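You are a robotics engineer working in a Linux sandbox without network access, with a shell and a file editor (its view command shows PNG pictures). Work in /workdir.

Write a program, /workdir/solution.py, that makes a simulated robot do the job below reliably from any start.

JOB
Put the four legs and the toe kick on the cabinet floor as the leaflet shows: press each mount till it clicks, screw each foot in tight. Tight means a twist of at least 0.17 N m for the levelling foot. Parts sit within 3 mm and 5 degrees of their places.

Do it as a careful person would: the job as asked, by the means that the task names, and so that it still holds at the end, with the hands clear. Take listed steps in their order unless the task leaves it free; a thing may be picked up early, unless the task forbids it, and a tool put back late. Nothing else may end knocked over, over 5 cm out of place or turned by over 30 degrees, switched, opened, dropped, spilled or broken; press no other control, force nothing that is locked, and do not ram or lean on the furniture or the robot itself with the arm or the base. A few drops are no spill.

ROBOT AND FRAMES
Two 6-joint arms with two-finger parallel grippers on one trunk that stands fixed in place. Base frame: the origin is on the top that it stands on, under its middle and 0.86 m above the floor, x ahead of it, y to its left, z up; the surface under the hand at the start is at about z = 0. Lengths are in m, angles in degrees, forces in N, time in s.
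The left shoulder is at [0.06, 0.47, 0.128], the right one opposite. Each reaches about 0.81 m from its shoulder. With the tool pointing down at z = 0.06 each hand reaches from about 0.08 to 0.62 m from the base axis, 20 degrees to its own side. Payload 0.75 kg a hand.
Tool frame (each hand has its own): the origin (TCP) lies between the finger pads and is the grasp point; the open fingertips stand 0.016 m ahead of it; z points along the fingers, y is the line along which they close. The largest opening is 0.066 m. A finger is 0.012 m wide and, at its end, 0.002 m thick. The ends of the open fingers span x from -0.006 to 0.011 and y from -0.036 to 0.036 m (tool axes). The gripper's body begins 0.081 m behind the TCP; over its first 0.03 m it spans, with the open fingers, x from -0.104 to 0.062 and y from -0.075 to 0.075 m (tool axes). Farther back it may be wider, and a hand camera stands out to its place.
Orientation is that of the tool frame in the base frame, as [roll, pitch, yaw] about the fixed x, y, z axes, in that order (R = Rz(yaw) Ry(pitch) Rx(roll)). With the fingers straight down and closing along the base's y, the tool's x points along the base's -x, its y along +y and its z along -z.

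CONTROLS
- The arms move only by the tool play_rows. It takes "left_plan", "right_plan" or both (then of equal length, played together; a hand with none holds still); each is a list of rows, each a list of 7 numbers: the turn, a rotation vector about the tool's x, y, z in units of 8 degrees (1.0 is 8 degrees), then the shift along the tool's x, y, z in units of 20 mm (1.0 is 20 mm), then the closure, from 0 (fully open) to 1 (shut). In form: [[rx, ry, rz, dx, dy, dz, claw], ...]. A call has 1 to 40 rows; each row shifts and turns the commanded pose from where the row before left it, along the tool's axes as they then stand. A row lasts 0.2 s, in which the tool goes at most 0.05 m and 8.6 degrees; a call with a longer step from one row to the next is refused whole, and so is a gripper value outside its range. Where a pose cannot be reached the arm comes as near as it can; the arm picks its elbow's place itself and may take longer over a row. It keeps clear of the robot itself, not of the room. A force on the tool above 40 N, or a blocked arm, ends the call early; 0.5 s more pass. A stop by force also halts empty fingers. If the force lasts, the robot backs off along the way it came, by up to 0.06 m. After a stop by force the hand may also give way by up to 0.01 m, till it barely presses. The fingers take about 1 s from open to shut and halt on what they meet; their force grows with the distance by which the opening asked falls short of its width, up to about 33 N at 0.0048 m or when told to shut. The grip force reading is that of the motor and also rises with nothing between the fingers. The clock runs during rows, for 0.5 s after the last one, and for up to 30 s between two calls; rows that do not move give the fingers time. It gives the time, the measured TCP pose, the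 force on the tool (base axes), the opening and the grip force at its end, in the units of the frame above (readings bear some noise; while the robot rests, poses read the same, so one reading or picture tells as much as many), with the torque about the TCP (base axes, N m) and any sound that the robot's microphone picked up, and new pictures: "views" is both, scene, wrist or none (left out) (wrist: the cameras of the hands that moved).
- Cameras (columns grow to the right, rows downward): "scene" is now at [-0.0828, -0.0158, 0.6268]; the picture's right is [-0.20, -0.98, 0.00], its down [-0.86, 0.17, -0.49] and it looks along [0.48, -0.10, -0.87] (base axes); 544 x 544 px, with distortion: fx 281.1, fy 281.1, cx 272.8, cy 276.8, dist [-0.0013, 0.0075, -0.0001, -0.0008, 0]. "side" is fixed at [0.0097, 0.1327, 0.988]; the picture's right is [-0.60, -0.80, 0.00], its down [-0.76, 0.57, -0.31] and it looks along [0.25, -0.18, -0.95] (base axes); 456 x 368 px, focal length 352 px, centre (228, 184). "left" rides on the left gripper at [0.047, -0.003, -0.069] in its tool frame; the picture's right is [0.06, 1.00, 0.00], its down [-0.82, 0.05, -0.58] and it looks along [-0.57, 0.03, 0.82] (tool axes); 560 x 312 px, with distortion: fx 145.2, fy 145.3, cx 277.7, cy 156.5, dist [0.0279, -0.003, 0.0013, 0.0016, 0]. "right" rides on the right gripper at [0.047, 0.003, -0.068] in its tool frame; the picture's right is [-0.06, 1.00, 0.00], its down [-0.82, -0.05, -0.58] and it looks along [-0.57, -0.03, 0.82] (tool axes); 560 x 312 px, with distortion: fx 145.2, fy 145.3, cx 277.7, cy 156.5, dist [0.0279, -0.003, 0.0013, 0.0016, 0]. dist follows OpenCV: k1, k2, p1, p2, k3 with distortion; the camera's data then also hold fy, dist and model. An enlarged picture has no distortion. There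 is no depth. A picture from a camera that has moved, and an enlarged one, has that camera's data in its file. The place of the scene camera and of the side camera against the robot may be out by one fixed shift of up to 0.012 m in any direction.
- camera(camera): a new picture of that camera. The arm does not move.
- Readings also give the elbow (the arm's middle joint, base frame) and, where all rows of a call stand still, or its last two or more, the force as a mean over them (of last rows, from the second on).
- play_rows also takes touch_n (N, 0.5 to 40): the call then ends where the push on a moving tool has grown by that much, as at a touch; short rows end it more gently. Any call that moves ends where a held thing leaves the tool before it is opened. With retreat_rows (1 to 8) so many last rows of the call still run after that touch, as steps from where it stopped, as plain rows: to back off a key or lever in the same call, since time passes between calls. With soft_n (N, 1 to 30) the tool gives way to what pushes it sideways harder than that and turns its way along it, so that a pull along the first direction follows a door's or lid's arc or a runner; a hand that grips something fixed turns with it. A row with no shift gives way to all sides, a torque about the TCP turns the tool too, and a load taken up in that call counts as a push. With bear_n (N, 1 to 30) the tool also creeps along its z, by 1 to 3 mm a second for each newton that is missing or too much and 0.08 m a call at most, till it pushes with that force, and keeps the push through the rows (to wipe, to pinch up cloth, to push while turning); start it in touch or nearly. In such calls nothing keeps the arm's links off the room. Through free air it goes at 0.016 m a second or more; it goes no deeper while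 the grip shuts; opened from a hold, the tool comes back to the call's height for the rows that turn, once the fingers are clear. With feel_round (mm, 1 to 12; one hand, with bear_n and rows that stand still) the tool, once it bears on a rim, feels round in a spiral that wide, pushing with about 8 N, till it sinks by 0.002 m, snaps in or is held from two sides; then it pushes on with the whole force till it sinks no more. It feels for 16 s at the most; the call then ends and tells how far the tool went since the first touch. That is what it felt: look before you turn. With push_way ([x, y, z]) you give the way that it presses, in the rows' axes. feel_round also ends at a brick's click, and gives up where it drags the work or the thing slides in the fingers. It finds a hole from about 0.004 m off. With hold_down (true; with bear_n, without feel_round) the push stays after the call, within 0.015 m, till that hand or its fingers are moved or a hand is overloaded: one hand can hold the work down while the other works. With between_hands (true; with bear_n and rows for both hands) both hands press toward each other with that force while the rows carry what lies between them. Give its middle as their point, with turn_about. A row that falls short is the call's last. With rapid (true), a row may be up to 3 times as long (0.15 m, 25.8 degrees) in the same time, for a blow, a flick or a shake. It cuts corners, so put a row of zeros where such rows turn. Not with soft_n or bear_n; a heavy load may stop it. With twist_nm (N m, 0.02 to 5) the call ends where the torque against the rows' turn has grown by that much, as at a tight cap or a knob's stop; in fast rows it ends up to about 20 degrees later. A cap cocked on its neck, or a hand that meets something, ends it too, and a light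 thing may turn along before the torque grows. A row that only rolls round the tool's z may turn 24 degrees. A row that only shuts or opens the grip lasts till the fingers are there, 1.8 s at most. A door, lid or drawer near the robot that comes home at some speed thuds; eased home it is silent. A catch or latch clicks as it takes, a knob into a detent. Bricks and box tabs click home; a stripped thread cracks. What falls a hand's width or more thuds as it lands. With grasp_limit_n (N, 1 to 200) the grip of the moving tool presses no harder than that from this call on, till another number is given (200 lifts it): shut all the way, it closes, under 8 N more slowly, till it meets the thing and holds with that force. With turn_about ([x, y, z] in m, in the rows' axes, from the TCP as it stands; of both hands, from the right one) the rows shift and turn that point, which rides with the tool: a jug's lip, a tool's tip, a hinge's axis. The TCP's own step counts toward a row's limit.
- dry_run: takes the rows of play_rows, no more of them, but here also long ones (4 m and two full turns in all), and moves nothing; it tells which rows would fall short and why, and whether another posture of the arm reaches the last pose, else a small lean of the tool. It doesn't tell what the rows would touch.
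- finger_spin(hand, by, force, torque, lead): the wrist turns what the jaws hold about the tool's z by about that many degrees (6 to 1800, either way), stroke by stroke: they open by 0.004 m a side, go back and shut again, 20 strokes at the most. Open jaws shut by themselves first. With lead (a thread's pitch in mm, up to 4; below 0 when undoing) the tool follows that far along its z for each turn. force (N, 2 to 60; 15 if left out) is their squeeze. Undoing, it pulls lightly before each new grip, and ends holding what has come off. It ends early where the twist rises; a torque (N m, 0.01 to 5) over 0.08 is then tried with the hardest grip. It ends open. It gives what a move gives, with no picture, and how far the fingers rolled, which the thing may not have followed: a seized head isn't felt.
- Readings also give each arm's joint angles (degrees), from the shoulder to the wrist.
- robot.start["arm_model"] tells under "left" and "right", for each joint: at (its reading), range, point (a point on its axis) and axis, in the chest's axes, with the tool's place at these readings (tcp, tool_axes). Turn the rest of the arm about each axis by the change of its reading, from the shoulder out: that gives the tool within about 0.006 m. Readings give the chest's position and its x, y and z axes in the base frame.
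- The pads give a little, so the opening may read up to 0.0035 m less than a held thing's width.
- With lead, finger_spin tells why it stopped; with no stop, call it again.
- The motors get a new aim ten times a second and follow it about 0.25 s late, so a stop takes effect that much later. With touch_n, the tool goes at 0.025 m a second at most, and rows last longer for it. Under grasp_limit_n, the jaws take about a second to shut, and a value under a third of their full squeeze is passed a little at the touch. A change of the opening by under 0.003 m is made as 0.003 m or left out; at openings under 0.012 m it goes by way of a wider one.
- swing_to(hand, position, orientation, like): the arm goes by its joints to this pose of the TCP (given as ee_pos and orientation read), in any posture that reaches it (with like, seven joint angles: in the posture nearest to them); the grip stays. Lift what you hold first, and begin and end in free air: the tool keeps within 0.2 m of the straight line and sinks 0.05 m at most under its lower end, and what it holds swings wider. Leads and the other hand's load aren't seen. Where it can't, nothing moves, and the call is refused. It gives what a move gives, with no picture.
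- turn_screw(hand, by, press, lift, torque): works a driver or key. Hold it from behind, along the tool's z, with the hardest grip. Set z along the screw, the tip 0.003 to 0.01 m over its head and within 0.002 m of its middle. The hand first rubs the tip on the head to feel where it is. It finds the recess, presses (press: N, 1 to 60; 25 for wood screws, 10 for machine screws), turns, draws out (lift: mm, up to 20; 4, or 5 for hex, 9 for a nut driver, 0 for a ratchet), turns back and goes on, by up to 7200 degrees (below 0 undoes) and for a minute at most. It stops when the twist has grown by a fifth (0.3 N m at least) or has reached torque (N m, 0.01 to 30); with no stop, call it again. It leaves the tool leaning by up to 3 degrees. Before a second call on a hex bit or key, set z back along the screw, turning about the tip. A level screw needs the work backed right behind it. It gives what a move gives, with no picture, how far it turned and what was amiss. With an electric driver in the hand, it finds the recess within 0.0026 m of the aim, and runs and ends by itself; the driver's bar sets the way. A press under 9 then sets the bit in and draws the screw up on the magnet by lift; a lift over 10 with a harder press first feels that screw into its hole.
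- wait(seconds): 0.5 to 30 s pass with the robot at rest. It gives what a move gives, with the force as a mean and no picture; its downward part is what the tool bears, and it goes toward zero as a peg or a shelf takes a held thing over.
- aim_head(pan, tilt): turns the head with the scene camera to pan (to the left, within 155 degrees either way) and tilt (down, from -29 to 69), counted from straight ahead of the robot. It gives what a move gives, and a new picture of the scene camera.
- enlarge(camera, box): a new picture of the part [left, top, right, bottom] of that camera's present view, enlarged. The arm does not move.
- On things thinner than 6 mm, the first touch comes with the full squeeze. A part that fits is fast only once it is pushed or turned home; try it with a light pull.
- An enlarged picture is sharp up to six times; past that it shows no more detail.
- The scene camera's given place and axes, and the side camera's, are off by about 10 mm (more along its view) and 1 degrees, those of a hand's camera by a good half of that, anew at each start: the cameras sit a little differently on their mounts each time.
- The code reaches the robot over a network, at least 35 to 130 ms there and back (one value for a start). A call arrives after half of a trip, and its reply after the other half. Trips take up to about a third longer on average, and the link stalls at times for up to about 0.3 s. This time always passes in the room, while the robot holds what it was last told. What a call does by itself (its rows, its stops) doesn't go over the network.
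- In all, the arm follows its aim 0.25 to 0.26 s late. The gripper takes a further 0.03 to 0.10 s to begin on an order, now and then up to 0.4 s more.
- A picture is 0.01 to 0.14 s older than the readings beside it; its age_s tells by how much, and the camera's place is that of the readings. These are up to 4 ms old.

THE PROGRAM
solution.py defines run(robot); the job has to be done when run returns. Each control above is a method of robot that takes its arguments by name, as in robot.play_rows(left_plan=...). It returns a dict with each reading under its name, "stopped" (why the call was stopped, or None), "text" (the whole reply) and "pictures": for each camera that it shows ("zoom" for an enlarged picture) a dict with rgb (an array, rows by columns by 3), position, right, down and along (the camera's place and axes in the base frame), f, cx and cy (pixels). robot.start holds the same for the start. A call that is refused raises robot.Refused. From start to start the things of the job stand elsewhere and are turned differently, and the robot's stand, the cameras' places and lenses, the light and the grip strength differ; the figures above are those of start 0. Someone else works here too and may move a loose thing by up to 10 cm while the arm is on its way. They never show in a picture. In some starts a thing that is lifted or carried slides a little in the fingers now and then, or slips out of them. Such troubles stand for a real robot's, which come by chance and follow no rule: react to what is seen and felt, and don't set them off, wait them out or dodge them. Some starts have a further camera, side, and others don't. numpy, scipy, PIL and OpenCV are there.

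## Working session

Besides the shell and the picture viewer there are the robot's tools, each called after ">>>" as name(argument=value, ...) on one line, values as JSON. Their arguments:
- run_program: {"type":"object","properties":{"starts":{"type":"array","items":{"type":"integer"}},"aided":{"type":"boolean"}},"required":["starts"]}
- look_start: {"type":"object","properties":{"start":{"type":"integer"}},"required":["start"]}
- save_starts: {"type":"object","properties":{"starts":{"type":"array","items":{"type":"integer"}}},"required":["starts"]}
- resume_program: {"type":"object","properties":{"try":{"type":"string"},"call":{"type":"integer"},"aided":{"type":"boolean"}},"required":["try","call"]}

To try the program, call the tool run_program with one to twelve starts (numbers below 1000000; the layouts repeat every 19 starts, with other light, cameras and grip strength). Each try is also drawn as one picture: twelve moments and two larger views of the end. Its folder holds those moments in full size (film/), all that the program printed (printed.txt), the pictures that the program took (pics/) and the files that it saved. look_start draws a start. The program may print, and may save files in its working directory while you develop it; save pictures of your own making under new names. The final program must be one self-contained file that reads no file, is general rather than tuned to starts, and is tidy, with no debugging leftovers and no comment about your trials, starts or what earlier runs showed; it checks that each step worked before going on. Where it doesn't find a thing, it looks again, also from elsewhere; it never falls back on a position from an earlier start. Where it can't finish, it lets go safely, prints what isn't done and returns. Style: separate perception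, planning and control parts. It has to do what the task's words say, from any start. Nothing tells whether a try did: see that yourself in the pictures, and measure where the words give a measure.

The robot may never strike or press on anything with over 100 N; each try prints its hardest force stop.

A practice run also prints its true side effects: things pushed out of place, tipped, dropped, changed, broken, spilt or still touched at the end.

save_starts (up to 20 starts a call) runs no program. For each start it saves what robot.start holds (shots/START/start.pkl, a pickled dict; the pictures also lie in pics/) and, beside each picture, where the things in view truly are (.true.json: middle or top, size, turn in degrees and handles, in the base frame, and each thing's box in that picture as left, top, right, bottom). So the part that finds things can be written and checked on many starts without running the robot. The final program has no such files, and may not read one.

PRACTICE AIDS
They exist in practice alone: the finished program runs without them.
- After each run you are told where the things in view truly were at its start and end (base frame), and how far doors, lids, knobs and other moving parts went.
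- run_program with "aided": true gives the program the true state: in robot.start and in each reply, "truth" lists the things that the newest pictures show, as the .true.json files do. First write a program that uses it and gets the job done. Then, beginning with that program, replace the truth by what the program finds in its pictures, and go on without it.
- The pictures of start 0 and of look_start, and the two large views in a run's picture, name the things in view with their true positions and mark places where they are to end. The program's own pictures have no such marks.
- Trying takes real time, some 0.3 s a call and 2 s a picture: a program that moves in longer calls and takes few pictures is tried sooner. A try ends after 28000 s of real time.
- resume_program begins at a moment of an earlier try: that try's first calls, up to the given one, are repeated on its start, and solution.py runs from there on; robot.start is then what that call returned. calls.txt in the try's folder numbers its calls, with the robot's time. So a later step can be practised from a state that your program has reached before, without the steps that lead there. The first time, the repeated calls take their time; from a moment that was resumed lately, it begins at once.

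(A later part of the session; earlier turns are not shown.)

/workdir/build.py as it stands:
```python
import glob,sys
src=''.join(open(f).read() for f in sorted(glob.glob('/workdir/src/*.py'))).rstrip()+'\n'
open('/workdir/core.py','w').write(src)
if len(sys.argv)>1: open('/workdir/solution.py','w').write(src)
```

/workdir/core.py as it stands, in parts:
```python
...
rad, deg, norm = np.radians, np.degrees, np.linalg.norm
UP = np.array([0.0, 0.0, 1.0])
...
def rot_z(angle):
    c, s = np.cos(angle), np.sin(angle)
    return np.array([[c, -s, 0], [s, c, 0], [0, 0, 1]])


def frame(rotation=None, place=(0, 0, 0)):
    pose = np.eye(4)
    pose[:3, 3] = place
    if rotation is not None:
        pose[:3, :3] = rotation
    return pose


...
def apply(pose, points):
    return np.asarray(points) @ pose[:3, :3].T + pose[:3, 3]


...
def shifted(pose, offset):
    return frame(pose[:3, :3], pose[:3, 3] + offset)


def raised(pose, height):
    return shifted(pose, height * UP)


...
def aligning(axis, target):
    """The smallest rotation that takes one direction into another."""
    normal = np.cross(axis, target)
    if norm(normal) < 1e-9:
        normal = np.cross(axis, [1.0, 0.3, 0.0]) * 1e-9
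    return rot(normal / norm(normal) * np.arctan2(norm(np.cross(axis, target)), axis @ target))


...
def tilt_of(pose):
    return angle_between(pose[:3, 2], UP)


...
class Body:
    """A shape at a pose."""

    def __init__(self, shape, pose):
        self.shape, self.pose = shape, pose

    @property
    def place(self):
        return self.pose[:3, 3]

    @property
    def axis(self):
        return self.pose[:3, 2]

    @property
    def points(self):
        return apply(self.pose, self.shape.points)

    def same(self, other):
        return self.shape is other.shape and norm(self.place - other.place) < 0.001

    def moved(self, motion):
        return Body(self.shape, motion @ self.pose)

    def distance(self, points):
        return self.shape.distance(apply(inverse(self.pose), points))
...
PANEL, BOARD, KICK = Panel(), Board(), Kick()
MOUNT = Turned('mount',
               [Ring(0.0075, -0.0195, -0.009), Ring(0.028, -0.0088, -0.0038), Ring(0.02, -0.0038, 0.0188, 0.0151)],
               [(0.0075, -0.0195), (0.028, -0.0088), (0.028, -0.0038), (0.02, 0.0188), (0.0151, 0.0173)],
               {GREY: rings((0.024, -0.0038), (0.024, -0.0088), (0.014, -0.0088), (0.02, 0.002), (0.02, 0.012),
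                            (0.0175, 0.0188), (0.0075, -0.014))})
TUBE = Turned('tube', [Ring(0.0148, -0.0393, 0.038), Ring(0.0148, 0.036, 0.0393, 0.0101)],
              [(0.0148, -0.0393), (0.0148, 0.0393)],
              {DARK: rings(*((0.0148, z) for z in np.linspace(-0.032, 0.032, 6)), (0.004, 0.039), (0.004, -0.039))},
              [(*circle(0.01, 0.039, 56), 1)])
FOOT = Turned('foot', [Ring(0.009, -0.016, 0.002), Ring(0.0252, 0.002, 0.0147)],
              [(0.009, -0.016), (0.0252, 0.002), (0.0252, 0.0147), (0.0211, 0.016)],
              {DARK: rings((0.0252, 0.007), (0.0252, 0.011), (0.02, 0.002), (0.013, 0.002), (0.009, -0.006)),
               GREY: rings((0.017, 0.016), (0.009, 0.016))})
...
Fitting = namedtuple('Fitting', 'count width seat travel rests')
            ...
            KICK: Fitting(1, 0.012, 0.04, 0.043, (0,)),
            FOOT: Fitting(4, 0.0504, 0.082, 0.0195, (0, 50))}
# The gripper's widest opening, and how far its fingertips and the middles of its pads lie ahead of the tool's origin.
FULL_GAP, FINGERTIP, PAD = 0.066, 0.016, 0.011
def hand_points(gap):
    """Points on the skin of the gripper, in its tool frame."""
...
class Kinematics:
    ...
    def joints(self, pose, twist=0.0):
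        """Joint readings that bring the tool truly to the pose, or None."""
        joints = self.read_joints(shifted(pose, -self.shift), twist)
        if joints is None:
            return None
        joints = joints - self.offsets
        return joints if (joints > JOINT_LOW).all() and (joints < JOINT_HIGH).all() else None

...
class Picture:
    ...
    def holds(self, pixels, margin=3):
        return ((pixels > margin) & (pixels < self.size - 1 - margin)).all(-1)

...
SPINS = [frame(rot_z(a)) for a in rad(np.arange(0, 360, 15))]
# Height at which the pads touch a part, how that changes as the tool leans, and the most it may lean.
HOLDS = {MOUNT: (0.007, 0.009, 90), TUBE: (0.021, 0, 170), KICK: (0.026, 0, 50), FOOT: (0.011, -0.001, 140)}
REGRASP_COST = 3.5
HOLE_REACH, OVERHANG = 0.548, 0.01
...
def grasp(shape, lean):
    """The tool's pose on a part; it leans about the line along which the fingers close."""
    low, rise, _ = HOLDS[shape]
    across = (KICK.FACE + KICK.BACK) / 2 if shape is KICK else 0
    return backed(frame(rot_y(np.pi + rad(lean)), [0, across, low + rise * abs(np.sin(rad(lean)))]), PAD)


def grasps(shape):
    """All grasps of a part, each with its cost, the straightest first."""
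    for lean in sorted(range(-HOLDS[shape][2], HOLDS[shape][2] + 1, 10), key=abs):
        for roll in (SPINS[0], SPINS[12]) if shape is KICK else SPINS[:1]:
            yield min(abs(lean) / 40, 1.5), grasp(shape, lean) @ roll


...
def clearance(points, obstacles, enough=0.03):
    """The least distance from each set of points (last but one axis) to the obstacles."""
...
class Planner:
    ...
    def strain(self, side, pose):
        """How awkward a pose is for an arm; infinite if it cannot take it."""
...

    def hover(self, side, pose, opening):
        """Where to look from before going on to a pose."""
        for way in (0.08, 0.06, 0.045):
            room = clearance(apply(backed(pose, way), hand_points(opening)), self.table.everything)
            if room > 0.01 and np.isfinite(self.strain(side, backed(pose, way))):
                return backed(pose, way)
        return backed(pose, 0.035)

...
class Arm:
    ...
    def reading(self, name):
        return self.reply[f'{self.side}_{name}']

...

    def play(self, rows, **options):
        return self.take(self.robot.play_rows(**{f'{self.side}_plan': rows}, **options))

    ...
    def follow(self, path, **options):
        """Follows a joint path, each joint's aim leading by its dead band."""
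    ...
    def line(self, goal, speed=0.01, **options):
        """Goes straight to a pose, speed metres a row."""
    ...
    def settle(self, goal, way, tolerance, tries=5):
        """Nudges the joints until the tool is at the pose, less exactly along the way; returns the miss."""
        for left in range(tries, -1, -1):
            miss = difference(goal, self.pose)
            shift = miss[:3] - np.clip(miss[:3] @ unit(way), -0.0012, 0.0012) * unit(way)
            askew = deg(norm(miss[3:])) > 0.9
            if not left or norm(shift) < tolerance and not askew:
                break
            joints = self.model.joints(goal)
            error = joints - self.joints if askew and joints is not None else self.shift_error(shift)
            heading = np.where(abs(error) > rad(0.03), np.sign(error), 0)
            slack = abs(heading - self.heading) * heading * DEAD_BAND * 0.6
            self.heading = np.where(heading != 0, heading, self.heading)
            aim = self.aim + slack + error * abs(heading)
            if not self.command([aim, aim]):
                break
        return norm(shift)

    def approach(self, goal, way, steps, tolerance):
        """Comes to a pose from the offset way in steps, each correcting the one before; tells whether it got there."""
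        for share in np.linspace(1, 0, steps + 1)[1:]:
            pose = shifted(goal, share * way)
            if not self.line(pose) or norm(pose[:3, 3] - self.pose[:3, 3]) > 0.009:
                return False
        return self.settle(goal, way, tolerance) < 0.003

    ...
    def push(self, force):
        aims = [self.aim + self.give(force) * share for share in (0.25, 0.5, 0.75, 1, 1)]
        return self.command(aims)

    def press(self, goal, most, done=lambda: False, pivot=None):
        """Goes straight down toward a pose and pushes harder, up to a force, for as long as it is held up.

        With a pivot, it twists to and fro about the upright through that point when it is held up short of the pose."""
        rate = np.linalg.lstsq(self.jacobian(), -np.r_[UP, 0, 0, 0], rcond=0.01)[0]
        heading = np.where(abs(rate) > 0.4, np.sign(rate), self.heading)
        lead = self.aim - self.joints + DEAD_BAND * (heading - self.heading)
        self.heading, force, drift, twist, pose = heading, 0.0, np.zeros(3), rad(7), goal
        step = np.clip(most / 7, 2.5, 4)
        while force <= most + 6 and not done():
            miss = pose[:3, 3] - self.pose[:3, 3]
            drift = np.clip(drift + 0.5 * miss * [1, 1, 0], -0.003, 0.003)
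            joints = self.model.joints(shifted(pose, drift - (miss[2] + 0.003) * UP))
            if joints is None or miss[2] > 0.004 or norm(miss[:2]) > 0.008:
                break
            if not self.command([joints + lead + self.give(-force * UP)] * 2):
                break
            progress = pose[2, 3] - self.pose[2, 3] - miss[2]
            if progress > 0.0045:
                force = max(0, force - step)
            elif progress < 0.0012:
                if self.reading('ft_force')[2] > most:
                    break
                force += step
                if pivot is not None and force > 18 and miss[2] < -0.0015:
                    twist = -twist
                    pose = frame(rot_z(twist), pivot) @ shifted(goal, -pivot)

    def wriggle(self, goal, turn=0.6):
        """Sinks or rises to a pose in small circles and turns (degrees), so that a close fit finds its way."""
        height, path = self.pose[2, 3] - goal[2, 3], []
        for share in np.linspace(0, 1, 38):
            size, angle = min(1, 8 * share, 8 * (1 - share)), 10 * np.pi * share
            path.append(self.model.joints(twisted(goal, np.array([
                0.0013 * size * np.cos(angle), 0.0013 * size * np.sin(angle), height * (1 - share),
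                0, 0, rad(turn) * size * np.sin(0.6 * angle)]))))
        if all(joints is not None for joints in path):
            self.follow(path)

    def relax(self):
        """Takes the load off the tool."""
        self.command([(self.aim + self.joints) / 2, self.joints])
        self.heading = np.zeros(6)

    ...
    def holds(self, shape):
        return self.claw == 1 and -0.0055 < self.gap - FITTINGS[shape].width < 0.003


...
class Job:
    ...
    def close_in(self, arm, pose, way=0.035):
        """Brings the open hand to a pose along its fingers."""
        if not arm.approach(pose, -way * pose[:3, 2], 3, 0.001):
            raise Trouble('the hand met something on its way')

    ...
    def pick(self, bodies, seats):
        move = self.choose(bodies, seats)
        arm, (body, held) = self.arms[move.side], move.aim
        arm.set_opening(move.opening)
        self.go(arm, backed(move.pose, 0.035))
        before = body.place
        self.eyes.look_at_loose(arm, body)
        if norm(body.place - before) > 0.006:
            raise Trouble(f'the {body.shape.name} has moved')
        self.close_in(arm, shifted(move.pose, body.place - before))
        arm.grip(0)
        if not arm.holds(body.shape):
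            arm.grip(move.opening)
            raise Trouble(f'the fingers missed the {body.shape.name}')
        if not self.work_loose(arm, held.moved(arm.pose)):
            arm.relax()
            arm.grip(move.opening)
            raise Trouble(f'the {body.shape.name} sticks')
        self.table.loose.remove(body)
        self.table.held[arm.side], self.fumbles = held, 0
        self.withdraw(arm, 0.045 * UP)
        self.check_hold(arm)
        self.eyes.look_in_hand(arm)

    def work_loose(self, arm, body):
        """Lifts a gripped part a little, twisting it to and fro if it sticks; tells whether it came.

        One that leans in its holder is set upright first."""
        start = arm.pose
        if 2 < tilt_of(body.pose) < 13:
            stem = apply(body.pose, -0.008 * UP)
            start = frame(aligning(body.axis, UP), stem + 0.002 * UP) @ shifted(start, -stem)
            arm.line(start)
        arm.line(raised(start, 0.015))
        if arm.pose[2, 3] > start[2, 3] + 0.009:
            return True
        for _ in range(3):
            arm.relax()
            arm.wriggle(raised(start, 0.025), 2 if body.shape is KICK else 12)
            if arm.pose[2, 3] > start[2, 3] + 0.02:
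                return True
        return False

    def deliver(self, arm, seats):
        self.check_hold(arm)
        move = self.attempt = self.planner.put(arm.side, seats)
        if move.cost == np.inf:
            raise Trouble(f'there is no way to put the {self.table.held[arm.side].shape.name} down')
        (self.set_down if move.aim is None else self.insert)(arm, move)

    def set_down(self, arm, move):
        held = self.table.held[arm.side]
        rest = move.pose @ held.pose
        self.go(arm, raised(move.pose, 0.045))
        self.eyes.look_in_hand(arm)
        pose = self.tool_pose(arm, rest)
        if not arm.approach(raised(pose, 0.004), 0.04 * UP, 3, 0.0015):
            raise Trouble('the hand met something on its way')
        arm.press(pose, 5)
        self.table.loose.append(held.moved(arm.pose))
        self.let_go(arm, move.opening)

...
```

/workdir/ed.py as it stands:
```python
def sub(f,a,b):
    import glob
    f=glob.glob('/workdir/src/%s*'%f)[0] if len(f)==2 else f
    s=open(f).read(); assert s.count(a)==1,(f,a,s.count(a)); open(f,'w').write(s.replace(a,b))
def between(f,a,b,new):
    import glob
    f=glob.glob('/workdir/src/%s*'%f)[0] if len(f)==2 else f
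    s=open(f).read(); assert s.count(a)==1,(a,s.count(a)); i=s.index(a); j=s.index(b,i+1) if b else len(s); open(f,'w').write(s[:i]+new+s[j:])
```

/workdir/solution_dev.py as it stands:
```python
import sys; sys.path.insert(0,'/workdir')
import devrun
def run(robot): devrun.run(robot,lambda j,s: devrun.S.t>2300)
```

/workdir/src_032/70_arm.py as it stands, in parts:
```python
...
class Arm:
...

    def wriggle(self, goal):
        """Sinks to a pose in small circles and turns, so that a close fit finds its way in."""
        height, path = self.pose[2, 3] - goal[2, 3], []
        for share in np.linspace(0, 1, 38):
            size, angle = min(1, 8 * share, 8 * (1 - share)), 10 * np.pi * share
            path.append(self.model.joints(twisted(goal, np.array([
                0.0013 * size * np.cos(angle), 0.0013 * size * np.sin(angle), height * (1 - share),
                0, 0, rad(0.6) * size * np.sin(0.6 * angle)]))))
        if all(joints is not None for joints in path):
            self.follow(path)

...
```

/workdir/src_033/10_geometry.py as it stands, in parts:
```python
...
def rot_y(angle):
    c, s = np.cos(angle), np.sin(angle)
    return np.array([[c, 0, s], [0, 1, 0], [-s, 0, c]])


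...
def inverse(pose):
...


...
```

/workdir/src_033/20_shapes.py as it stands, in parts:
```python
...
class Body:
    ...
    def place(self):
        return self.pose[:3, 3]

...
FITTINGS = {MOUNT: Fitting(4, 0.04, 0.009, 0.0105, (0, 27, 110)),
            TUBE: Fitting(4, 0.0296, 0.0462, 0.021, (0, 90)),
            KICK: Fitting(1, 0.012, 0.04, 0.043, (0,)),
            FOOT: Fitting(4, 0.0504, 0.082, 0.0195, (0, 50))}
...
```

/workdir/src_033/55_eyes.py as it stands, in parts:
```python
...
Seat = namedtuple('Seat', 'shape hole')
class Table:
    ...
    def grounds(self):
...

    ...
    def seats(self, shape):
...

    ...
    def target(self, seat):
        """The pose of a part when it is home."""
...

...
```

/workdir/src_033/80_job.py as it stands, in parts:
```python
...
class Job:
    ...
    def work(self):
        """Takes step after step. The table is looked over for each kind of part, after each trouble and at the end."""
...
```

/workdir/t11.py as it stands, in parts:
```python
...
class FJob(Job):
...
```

View /workdir/view/a.png

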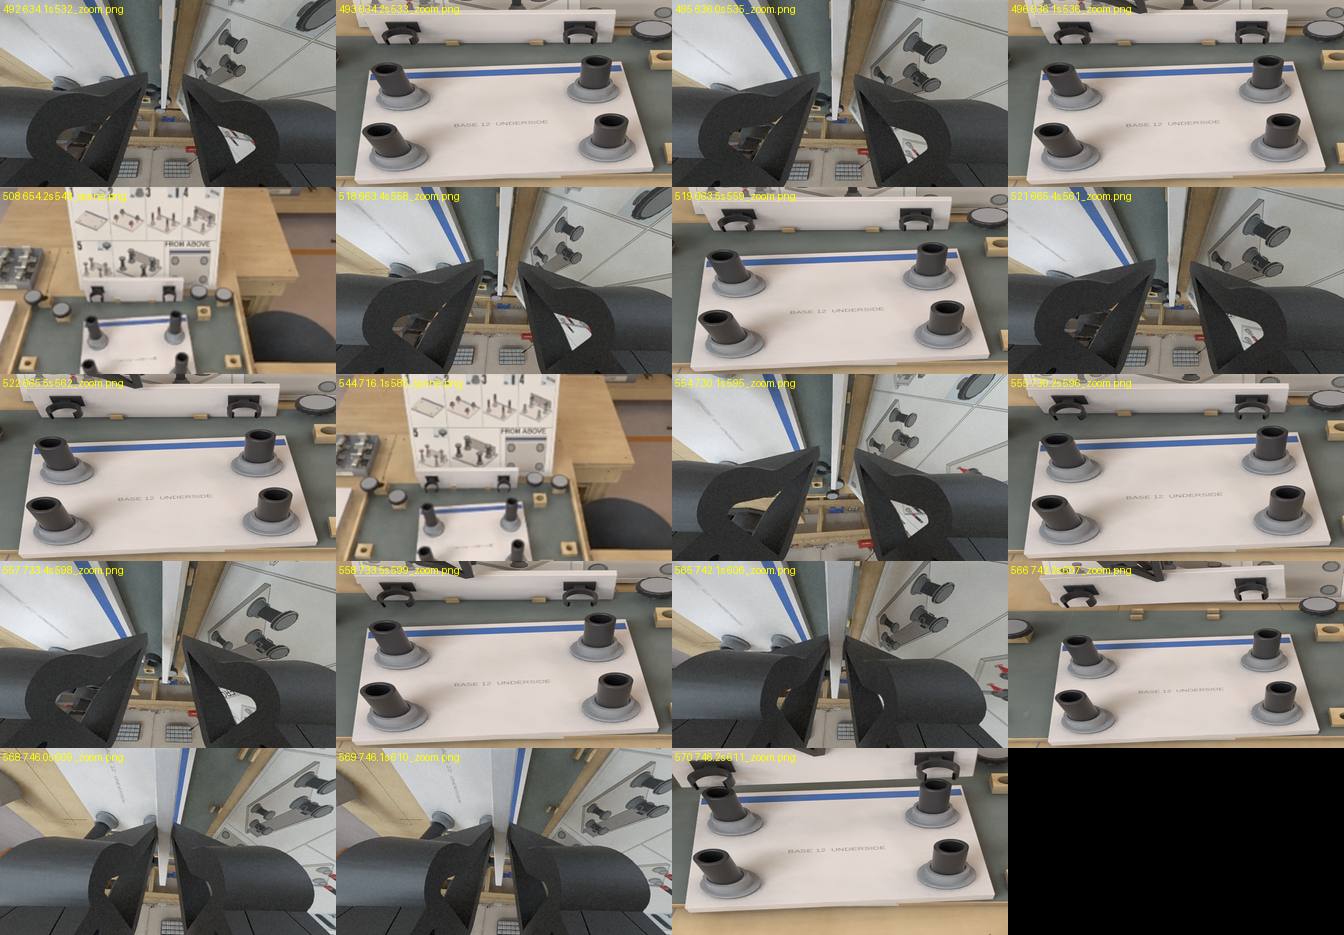

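```bash
cd /workdir && cat > e2.py <<'E'
from ed import *
sub('20',"FOOT: Fitting(4, 0.0504, 0.082, 0.0195, (0, 50))}","FOOT: Fitting(4, 0.0504, 0.082, 0.0195, (0, 50, 85))}")
sub('60','''# Height at which the pads touch a part, how that changes as the tool leans, and the most it may lean.
HOLDS = {MOUNT: (0.007, 0.009, 90), TUBE: (0.021, 0, 170), KICK: (0.026, 0, 50), FOOT: (0.011, -0.001, 140)}
''','''# Angles by which the tool may lean on a part, and the heights at which the pads then touch it.
HOLDS = {MOUNT: ((0, 30, 60, 90), (0.007, 0.0115, 0.0148, 0.016)),
         TUBE: ((0, 170), (0.021, 0.021)),
         KICK: ((0, 50), (0.026, 0.026)),
         FOOT: ((0, 90, 130, 150), (0.011, 0.01, 0.004, 0.004))}
''')
sub('60','''    low, rise, _ = HOLDS[shape]
''','')
sub('60',"[0, across, low + rise * abs(np.sin(rad(lean)))]), PAD)","[0, across, np.interp(abs(lean), *HOLDS[shape])]), PAD)")
sub('60','''    for lean in sorted(range(-HOLDS[shape][2], HOLDS[shape][2] + 1, 10), key=abs):
''','''    most = HOLDS[shape][0][-1]
    for lean in sorted(range(-most, most + 1, 10), key=abs):
''')
sub('60','''    def hover(self, side, pose, opening):
''','''    def swivel(self, side, body, angle):
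        """A joint path that turns the hand about the upright through a body, as far toward the angle as it can."""
        arm, others = self.arms[side], [other for other in self.table.everything if other is not body]
        path = [arm.joints]
        for turn in np.linspace(0, rad(angle), 14)[1:]:
            pose = frame(rot_z(turn), body.place) @ shifted(arm.pose, -body.place)
            if (np.isinf(self.strain(side, pose))
                    or clearance(apply(raised(pose, 0.008), hand_points(arm.gap)), others) < 0.002):
                break
            path.append(arm.model.joints(pose))
        return path

    def hover(self, side, pose, opening):
''')
sub('70','''    def play(self, rows, **options):
''','''    @property
    def push_force(self):
        """How hard the tool pushes down; below zero it pulls."""
        return self.reading('ft_force')[2]

    @property
    def accuracy(self):
        """How near the tool can be brought to a place: the more the arm is stretched, the less exact it is."""
        return np.interp(norm((self.pose[:3, 3] - self.model.shoulder)[:2]), [0.5, 0.6], [0.001, 0.0025])

    def play(self, rows, **options):
''')
sub('70',"if self.reading('ft_force')[2] > most:","if self.push_force > most:")
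sub('70',"askew = deg(norm(miss[3:])) > 0.9","askew = deg(norm(miss[3:])) > max(0.9, 900 * tolerance)")
sub('70',"return self.settle(goal, way, tolerance) < 0.003","return self.settle(goal, way, tolerance) < 0.002 + 1.3 * tolerance")
sub('70','''    def wriggle(self, goal, turn=0.6):
        """Sinks or rises to a pose in small circles and turns (degrees), so that a close fit finds its way."""''','''    def wriggle(self, goal):
        """Sinks to a pose in small circles and turns, so that a close fit finds its way."""''')
sub('70',"rad(turn) * size","rad(0.6) * size")
sub('80',"-way * pose[:3, 2], 3, 0.001):","-way * pose[:3, 2], 3, arm.accuracy):")
sub('80',"0.04 * UP, 3, 0.0015):","0.04 * UP, 3, 0.003):")
sub('80','''        if not self.work_loose(arm, held.moved(arm.pose)):
''','''        body.pose = arm.pose @ held.pose
        if not self.work_loose(arm, body):
''')
between('80','''    def work_loose(self''','''    def deliver(''','''    def work_loose(self, arm, body):
        """Lifts a gripped part a little; tells whether it came. If it sticks, it is twisted to and fro under a light pull.

        One that leans in its holder is set upright first."""
        start = arm.pose
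        if 2 < tilt_of(body.pose) < 13:
            stem = apply(body.pose, -0.008 * UP)
            start = frame(aligning(body.axis, UP), stem + 0.002 * UP) @ shifted(start, -stem)
            arm.line(start)
        arm.line(raised(start, 0.015))
        if arm.push_force > -11:
            return True
        for turn in (0.5, *(-1, 1) * 6):
            arm.relax()
            arm.push(17 * UP)
            arm.follow(self.planner.swivel(arm.side, body, turn * (4 if body.shape is KICK else 90)))
            if arm.pose[2, 3] > start[2, 3] + 0.024 or not arm.holds(body.shape):
                arm.relax()
                return True
        return False

''')
E
cat ed.py; python e2.py && python build.py && grep -n "def work_loose" -A26 core.py; cat t11.py | head -60
```

```text
def sub(f,a,b):
    import glob
    f=glob.glob('/workdir/src/%s*'%f)[0] if len(f)==2 else f
    s=open(f).read(); assert s.count(a)==1,(f,a,s.count(a)); open(f,'w').write(s.replace(a,b))
def between(f,a,b,new):
    import glob
    f=glob.glob('/workdir/src/%s*'%f)[0] if len(f)==2 else f
    s=open(f).read(); assert s.count(a)==1,(a,s.count(a)); i=s.index(a); j=s.index(b,i+1) if b else len(s); open(f,'w').write(s[:i]+new+s[j:])
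2055:    def work_loose(self, arm, body):
2056-        """Lifts a gripped part a little; tells whether it came. If it sticks, it is twisted to and fro under a light pull.
2057-
2058-        One that leans in its holder is set upright first."""
2059-        start = arm.pose
2060-        if 2 < tilt_of(body.pose) < 13:
2061-            stem = apply(body.pose, -0.008 * UP)
2062-            start = frame(aligning(body.axis, UP), stem + 0.002 * UP) @ shifted(start, -stem)
2063-            arm.line(start)
2064-        arm.line(raised(start, 0.015))
2065-        if arm.push_force > -11:
2066-            return True
2067-        for turn in (0.5, *(-1, 1) * 6):
2068-            arm.relax()
2069-            arm.push(17 * UP)
2070-            arm.follow(self.planner.swivel(arm.side, body, turn * (4 if body.shape is KICK else 90)))
2071-            if arm.pose[2, 3] > start[2, 3] + 0.024 or not arm.holds(body.shape):
2072-                arm.relax()
2073-                return True
2074-        return False
2075-
2076-    def deliver(self, arm, seats):
2077-        self.check_hold(arm)
2078-        move = self.attempt = self.planner.put(arm.side, seats)
2079-        if move.cost == np.inf:
2080-            raise Trouble(f'there is no way to put the {self.table.held[arm.side].shape.name} down')
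2081-        (self.set_down if move.aim is None else self.insert)(arm, move)
from dev import *
import core,time,sys
SH={s.name:s for s in FITTINGS}
st=pickle.load(open('shots/0/start.pkl','rb'))
class R:
    start=st
    class Refused(Exception): pass
class FArm(Arm):
    def __init__(s,side):
        Arm.__init__(s,R,side); s.g=.066; s.job=None; s.dist=0
    @property
    def gap(s):
        h=s.job.table.held.get(s.side)
        return FITTINGS[h.shape].width-.001 if h else FULL_GAP*(1-s.claw)
    def command(s,aims,**o):
        s.aim=aims[-1].copy(); return True
    def follow(s,path,**o):
        s.dist+=len(path)*.2+.7
        s.joints=path[-1].copy(); s.read_pose=s.model.read_pose(s.joints); s.aim=s.joints.copy(); return True
    def settle(s,goal,*a): return 0
    def press(s,goal,most,*a):
        if most!=30: s.follow([s.model.joints(goal)])
        s.heard+='snap'
    def relax(s): pass
    def wriggle(s,g): pass
    def push(s,f): pass
    def roll(s,angle,*a,**o):
        s.joints[5]+=rad(angle); return 'twist_nm' not in o
    def grip(s,o): s.set_opening(o)
    def holds(s,shape): return True
class FEyes:
    def __getattr__(s,n): return lambda *a,**k: True
class FJob(Job):
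    def __init__(s,k):
        s.failures=Trouble,R.Refused; s.fumbles=0; s.attempt=Move(); s.arms={h:FArm(h) for h in SIDES}; s.table=t=Table(); s.eyes=FEyes(); s.planner=Planner(t,s.arms); s.calibrated=set(SIDES)
        for a in s.arms.values(): a.job=s
        Tp,B,L=pickle.load(open('lay/%d.pkl'%k,'rb')); t.panel=Body(PANEL,Tp); t.board=Body(BOARD,B); t.loose=[Body(SH[n],p) for n,p in L]
        s.log=[]
        print(k,'views',[len(list(s.planner.panel_views(h))) for h in SIDES],'shift',s.planner.panel_shift())
    def pick(s,b,seats):
        t0=time.process_time(); m=s.planner.pick(b,seats); dt=time.process_time()-t0
        s.log.append('%s:%s%.1f/%d°(%.1fs)'%(b[0].shape.name[:1 if b[0].shape is not KICK else 5] if b else '-',m.side and m.side[0],m.cost,180-tilt_of(m.pose) if m.side else 0,dt))
        Job.pick(s,b,seats)
    def set_down(s,a,m):
        s.log.append('DOWN%d°'%tilt_of(m.pose@s.table.held[a.side].pose)); Job.set_down(s,a,m)
    def insert(s,a,m):
        s.log.append('>%d/%d°'%(m.aim.hole,180-tilt_of(m.pose))); Job.insert(s,a,m)
    def screw_in(s,seat):
        side,f,n=s.planner.stroke(seat); s.log.append('S%s%d'%(side[0],n)); Job.screw_in(s,seat)
    def shift_panel(s):
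        s.log.append('SHIFT'); Job.shift_panel(s)
if __name__=='__main__':
  for k in [int(x) for x in sys.argv[1:]]:
    t0=time.process_time(); j=FJob(k)
    import io,contextlib
    b=io.StringIO()
    with contextlib.redirect_stdout(b): j.run()
    out=[l for l in b.getvalue().splitlines() if not l.endswith('done')]
    print('  ',' '.join(j.log)); print('   cpu %.0f move %.0f'%(time.process_time()-t0,sum(a.dist for a in j.arms.values())),out[:2],out[-3:] if len(out)>2 else '',flush=True)
```

```bash
cd /workdir && export OMP_NUM_THREADS=1 && sed -i 's/    def push(s,f): pass/    def push(s,f): pass\n    push_force=0/' t11.py && cat > t25.py <<'E'
from t11 import *
import io,contextlib
def drop(j,shape,tilt,xy,yaw):
    t=j.table; b=[b for b in t.loose if b.shape is shape][0]
    pose=frame(rot_z(yaw)@rot_y(rad(tilt)),[*xy,.2]); pts=apply(pose,shape.points)
    z=0
    for g in t.grounds[:2]:
        if (abs(apply(inverse(g.pose),pose[:3,3])[:2])<g.shape.HALF).all(): z=max(z,g.place[2])
    b.pose=raised(pose,z-pts[:,2].min()); return b
rng=np.random.default_rng(int(sys.argv[1]))
shape={'f':FOOT,'m':MOUNT,'t':TUBE}[sys.argv[2]]; tilt=float(sys.argv[3])
for n in range(int(sys.argv[4])):
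    k=int(rng.choice([0,2,7,11,15,16]))
    with contextlib.redirect_stdout(io.StringIO()): j=FJob(k)
    t=j.table
    for sh in FITTINGS:
        for seat in t.seats(sh):
            if sh is shape and seat.hole==3: break
            t.placed[seat]=inverse(t.panel.pose)@t.target(seat); t.home.add(seat); t.loose.remove([b for b in t.loose if b.shape is sh][0])
        if sh is shape: break
    while True:
        xy=t.board.place[:2]+rng.uniform(-1,1,2)*[.22,.3]
        b=drop(j,shape,tilt,xy,rng.uniform(0,7))
        if clearance(b.points+[0,0,.001],[o for o in t.everything if o is not b])>0: break
    j.table.due=lambda: None if Seat(shape,3) in t.home else shape
    B=io.StringIO(); t0=time.process_time()
    with contextlib.redirect_stdout(B): j.work()
    print(k,(b.place*1000).round(),'OK  ' if Seat(shape,3) in t.home else 'FAIL',' '.join(j.log)[:150],B.getvalue()[:60].replace('\n',' '),'cpu %.0f'%(time.process_time()-t0),flush=True)
E
timeout 550 python t25.py 0 f 180 10 > a1.txt 2>&1 & cd /workdir; OMP_NUM_THREADS=1 timeout 550 python t25.py 1 f 50 10 > a2.txt 2>&1; wait; cat a1.txt a2.txt
```

```text
16 [160. 178.  16.] OK   f:l13.6/50°(6.4s) DOWN85° f:l8.3/5°(5.8s) DOWN50° f:l2.5/22°(1.1s) >3/30° Sl330  cpu 50
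11 [493.  83.  30.] OK   f:l14.1/50°(3.9s) DOWN85° f:l7.9/5°(5.6s) DOWN50° f:l3.1/14°(1.1s) >3/40° Sl330  cpu 47
7 [ 180. -208.   16.] OK   f:l14.7/50°(3.5s) DOWN85° f:l5.5/35°(3.0s) >3/50° Sl330  cpu 26
7 [606. 306.  16.] OK   f:l14.7/50°(2.2s) DOWN85° f:l8.3/20°(5.2s) DOWN50° f:l3.4/0°(1.3s) >3/50° Sl330  cpu 38
16 [359. 274.  30.] OK   f:l13.8/50°(3.9s) DOWN85° f:l8.3/5°(6.2s) DOWN50° f:l2.5/22°(0.9s) >3/30° Sl330  cpu 44
11 [271. 101.  48.] OK   f:l13.7/50°(4.8s) DOWN85° f:l7.9/5°(5.5s) DOWN50° f:l3.1/14°(1.1s) >3/40° Sl330  cpu 50
15 [ 262. -103.   48.] OK   f:r14.4/50°(5.6s) DOWN85° f:r8.0/15°(6.5s) DOWN50° f:r3.6/14°(1.7s) >3/40° Sl330  cpu 64
11 [480. 230.  30.] OK   f:l13.6/50°(3.7s) DOWN85° f:l7.9/5°(6.7s) DOWN50° f:l3.1/14°(1.3s) >3/40° Sl330  cpu 53
15 [312. 140.  30.] OK   f:l13.8/50°(6.0s) DOWN85° f:l8.4/5°(8.7s) DOWN50° f:l2.9/10°(1.8s) >3/40° Sl330  cpu 69
16 [168. -17.  16.] OK   f:l17.3/50°(4.8s) DOWN85° f:l8.3/5°(6.2s) DOWN50° f:l2.5/22°(1.0s) >3/30° Sl330  cpu 52
7 [305. -29.  50.] OK   f:l5.4/22°(2.3s) >3/50° Sl330  cpu 10
11 [293.  88.  50.] OK   f:l4.6/11°(2.0s) >3/50° Sl330  cpu 8
16 [279.  12.  50.] OK   f:l2.3/20°(1.4s) >3/30° Sl330  cpu 5
15 [ 291. -216.   32.] OK   f:r4.3/11°(1.6s) >3/50° Sl330  cpu 6
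0 [237. -97.  50.] OK   f:r2.9/10°(1.6s) >3/30° Sl330  cpu 6
15 [ 341. -268.   32.] OK   f:r2.4/20°(0.6s) >3/30° Sl330  cpu 3
7 [437. 267.  32.] OK   f:l2.9/31°(0.7s) >3/20° Sl330  cpu 4
15 [474.  72.  32.] OK   f:r6.9/32°(3.5s) >3/40° Sl330  cpu 14
16 [ 498. -145.   32.] OK   f:r4.0/0°(0.2s) >3/50° Sl330  cpu 1
2 [540. 178.  32.] OK   f:l5.1/11°(0.3s) >3/50° Sl330  cpu 1
```

```bash
cd /workdir && cp solution_dev.py solution.py && cp -r src src_034
```

```text
(no output)
```

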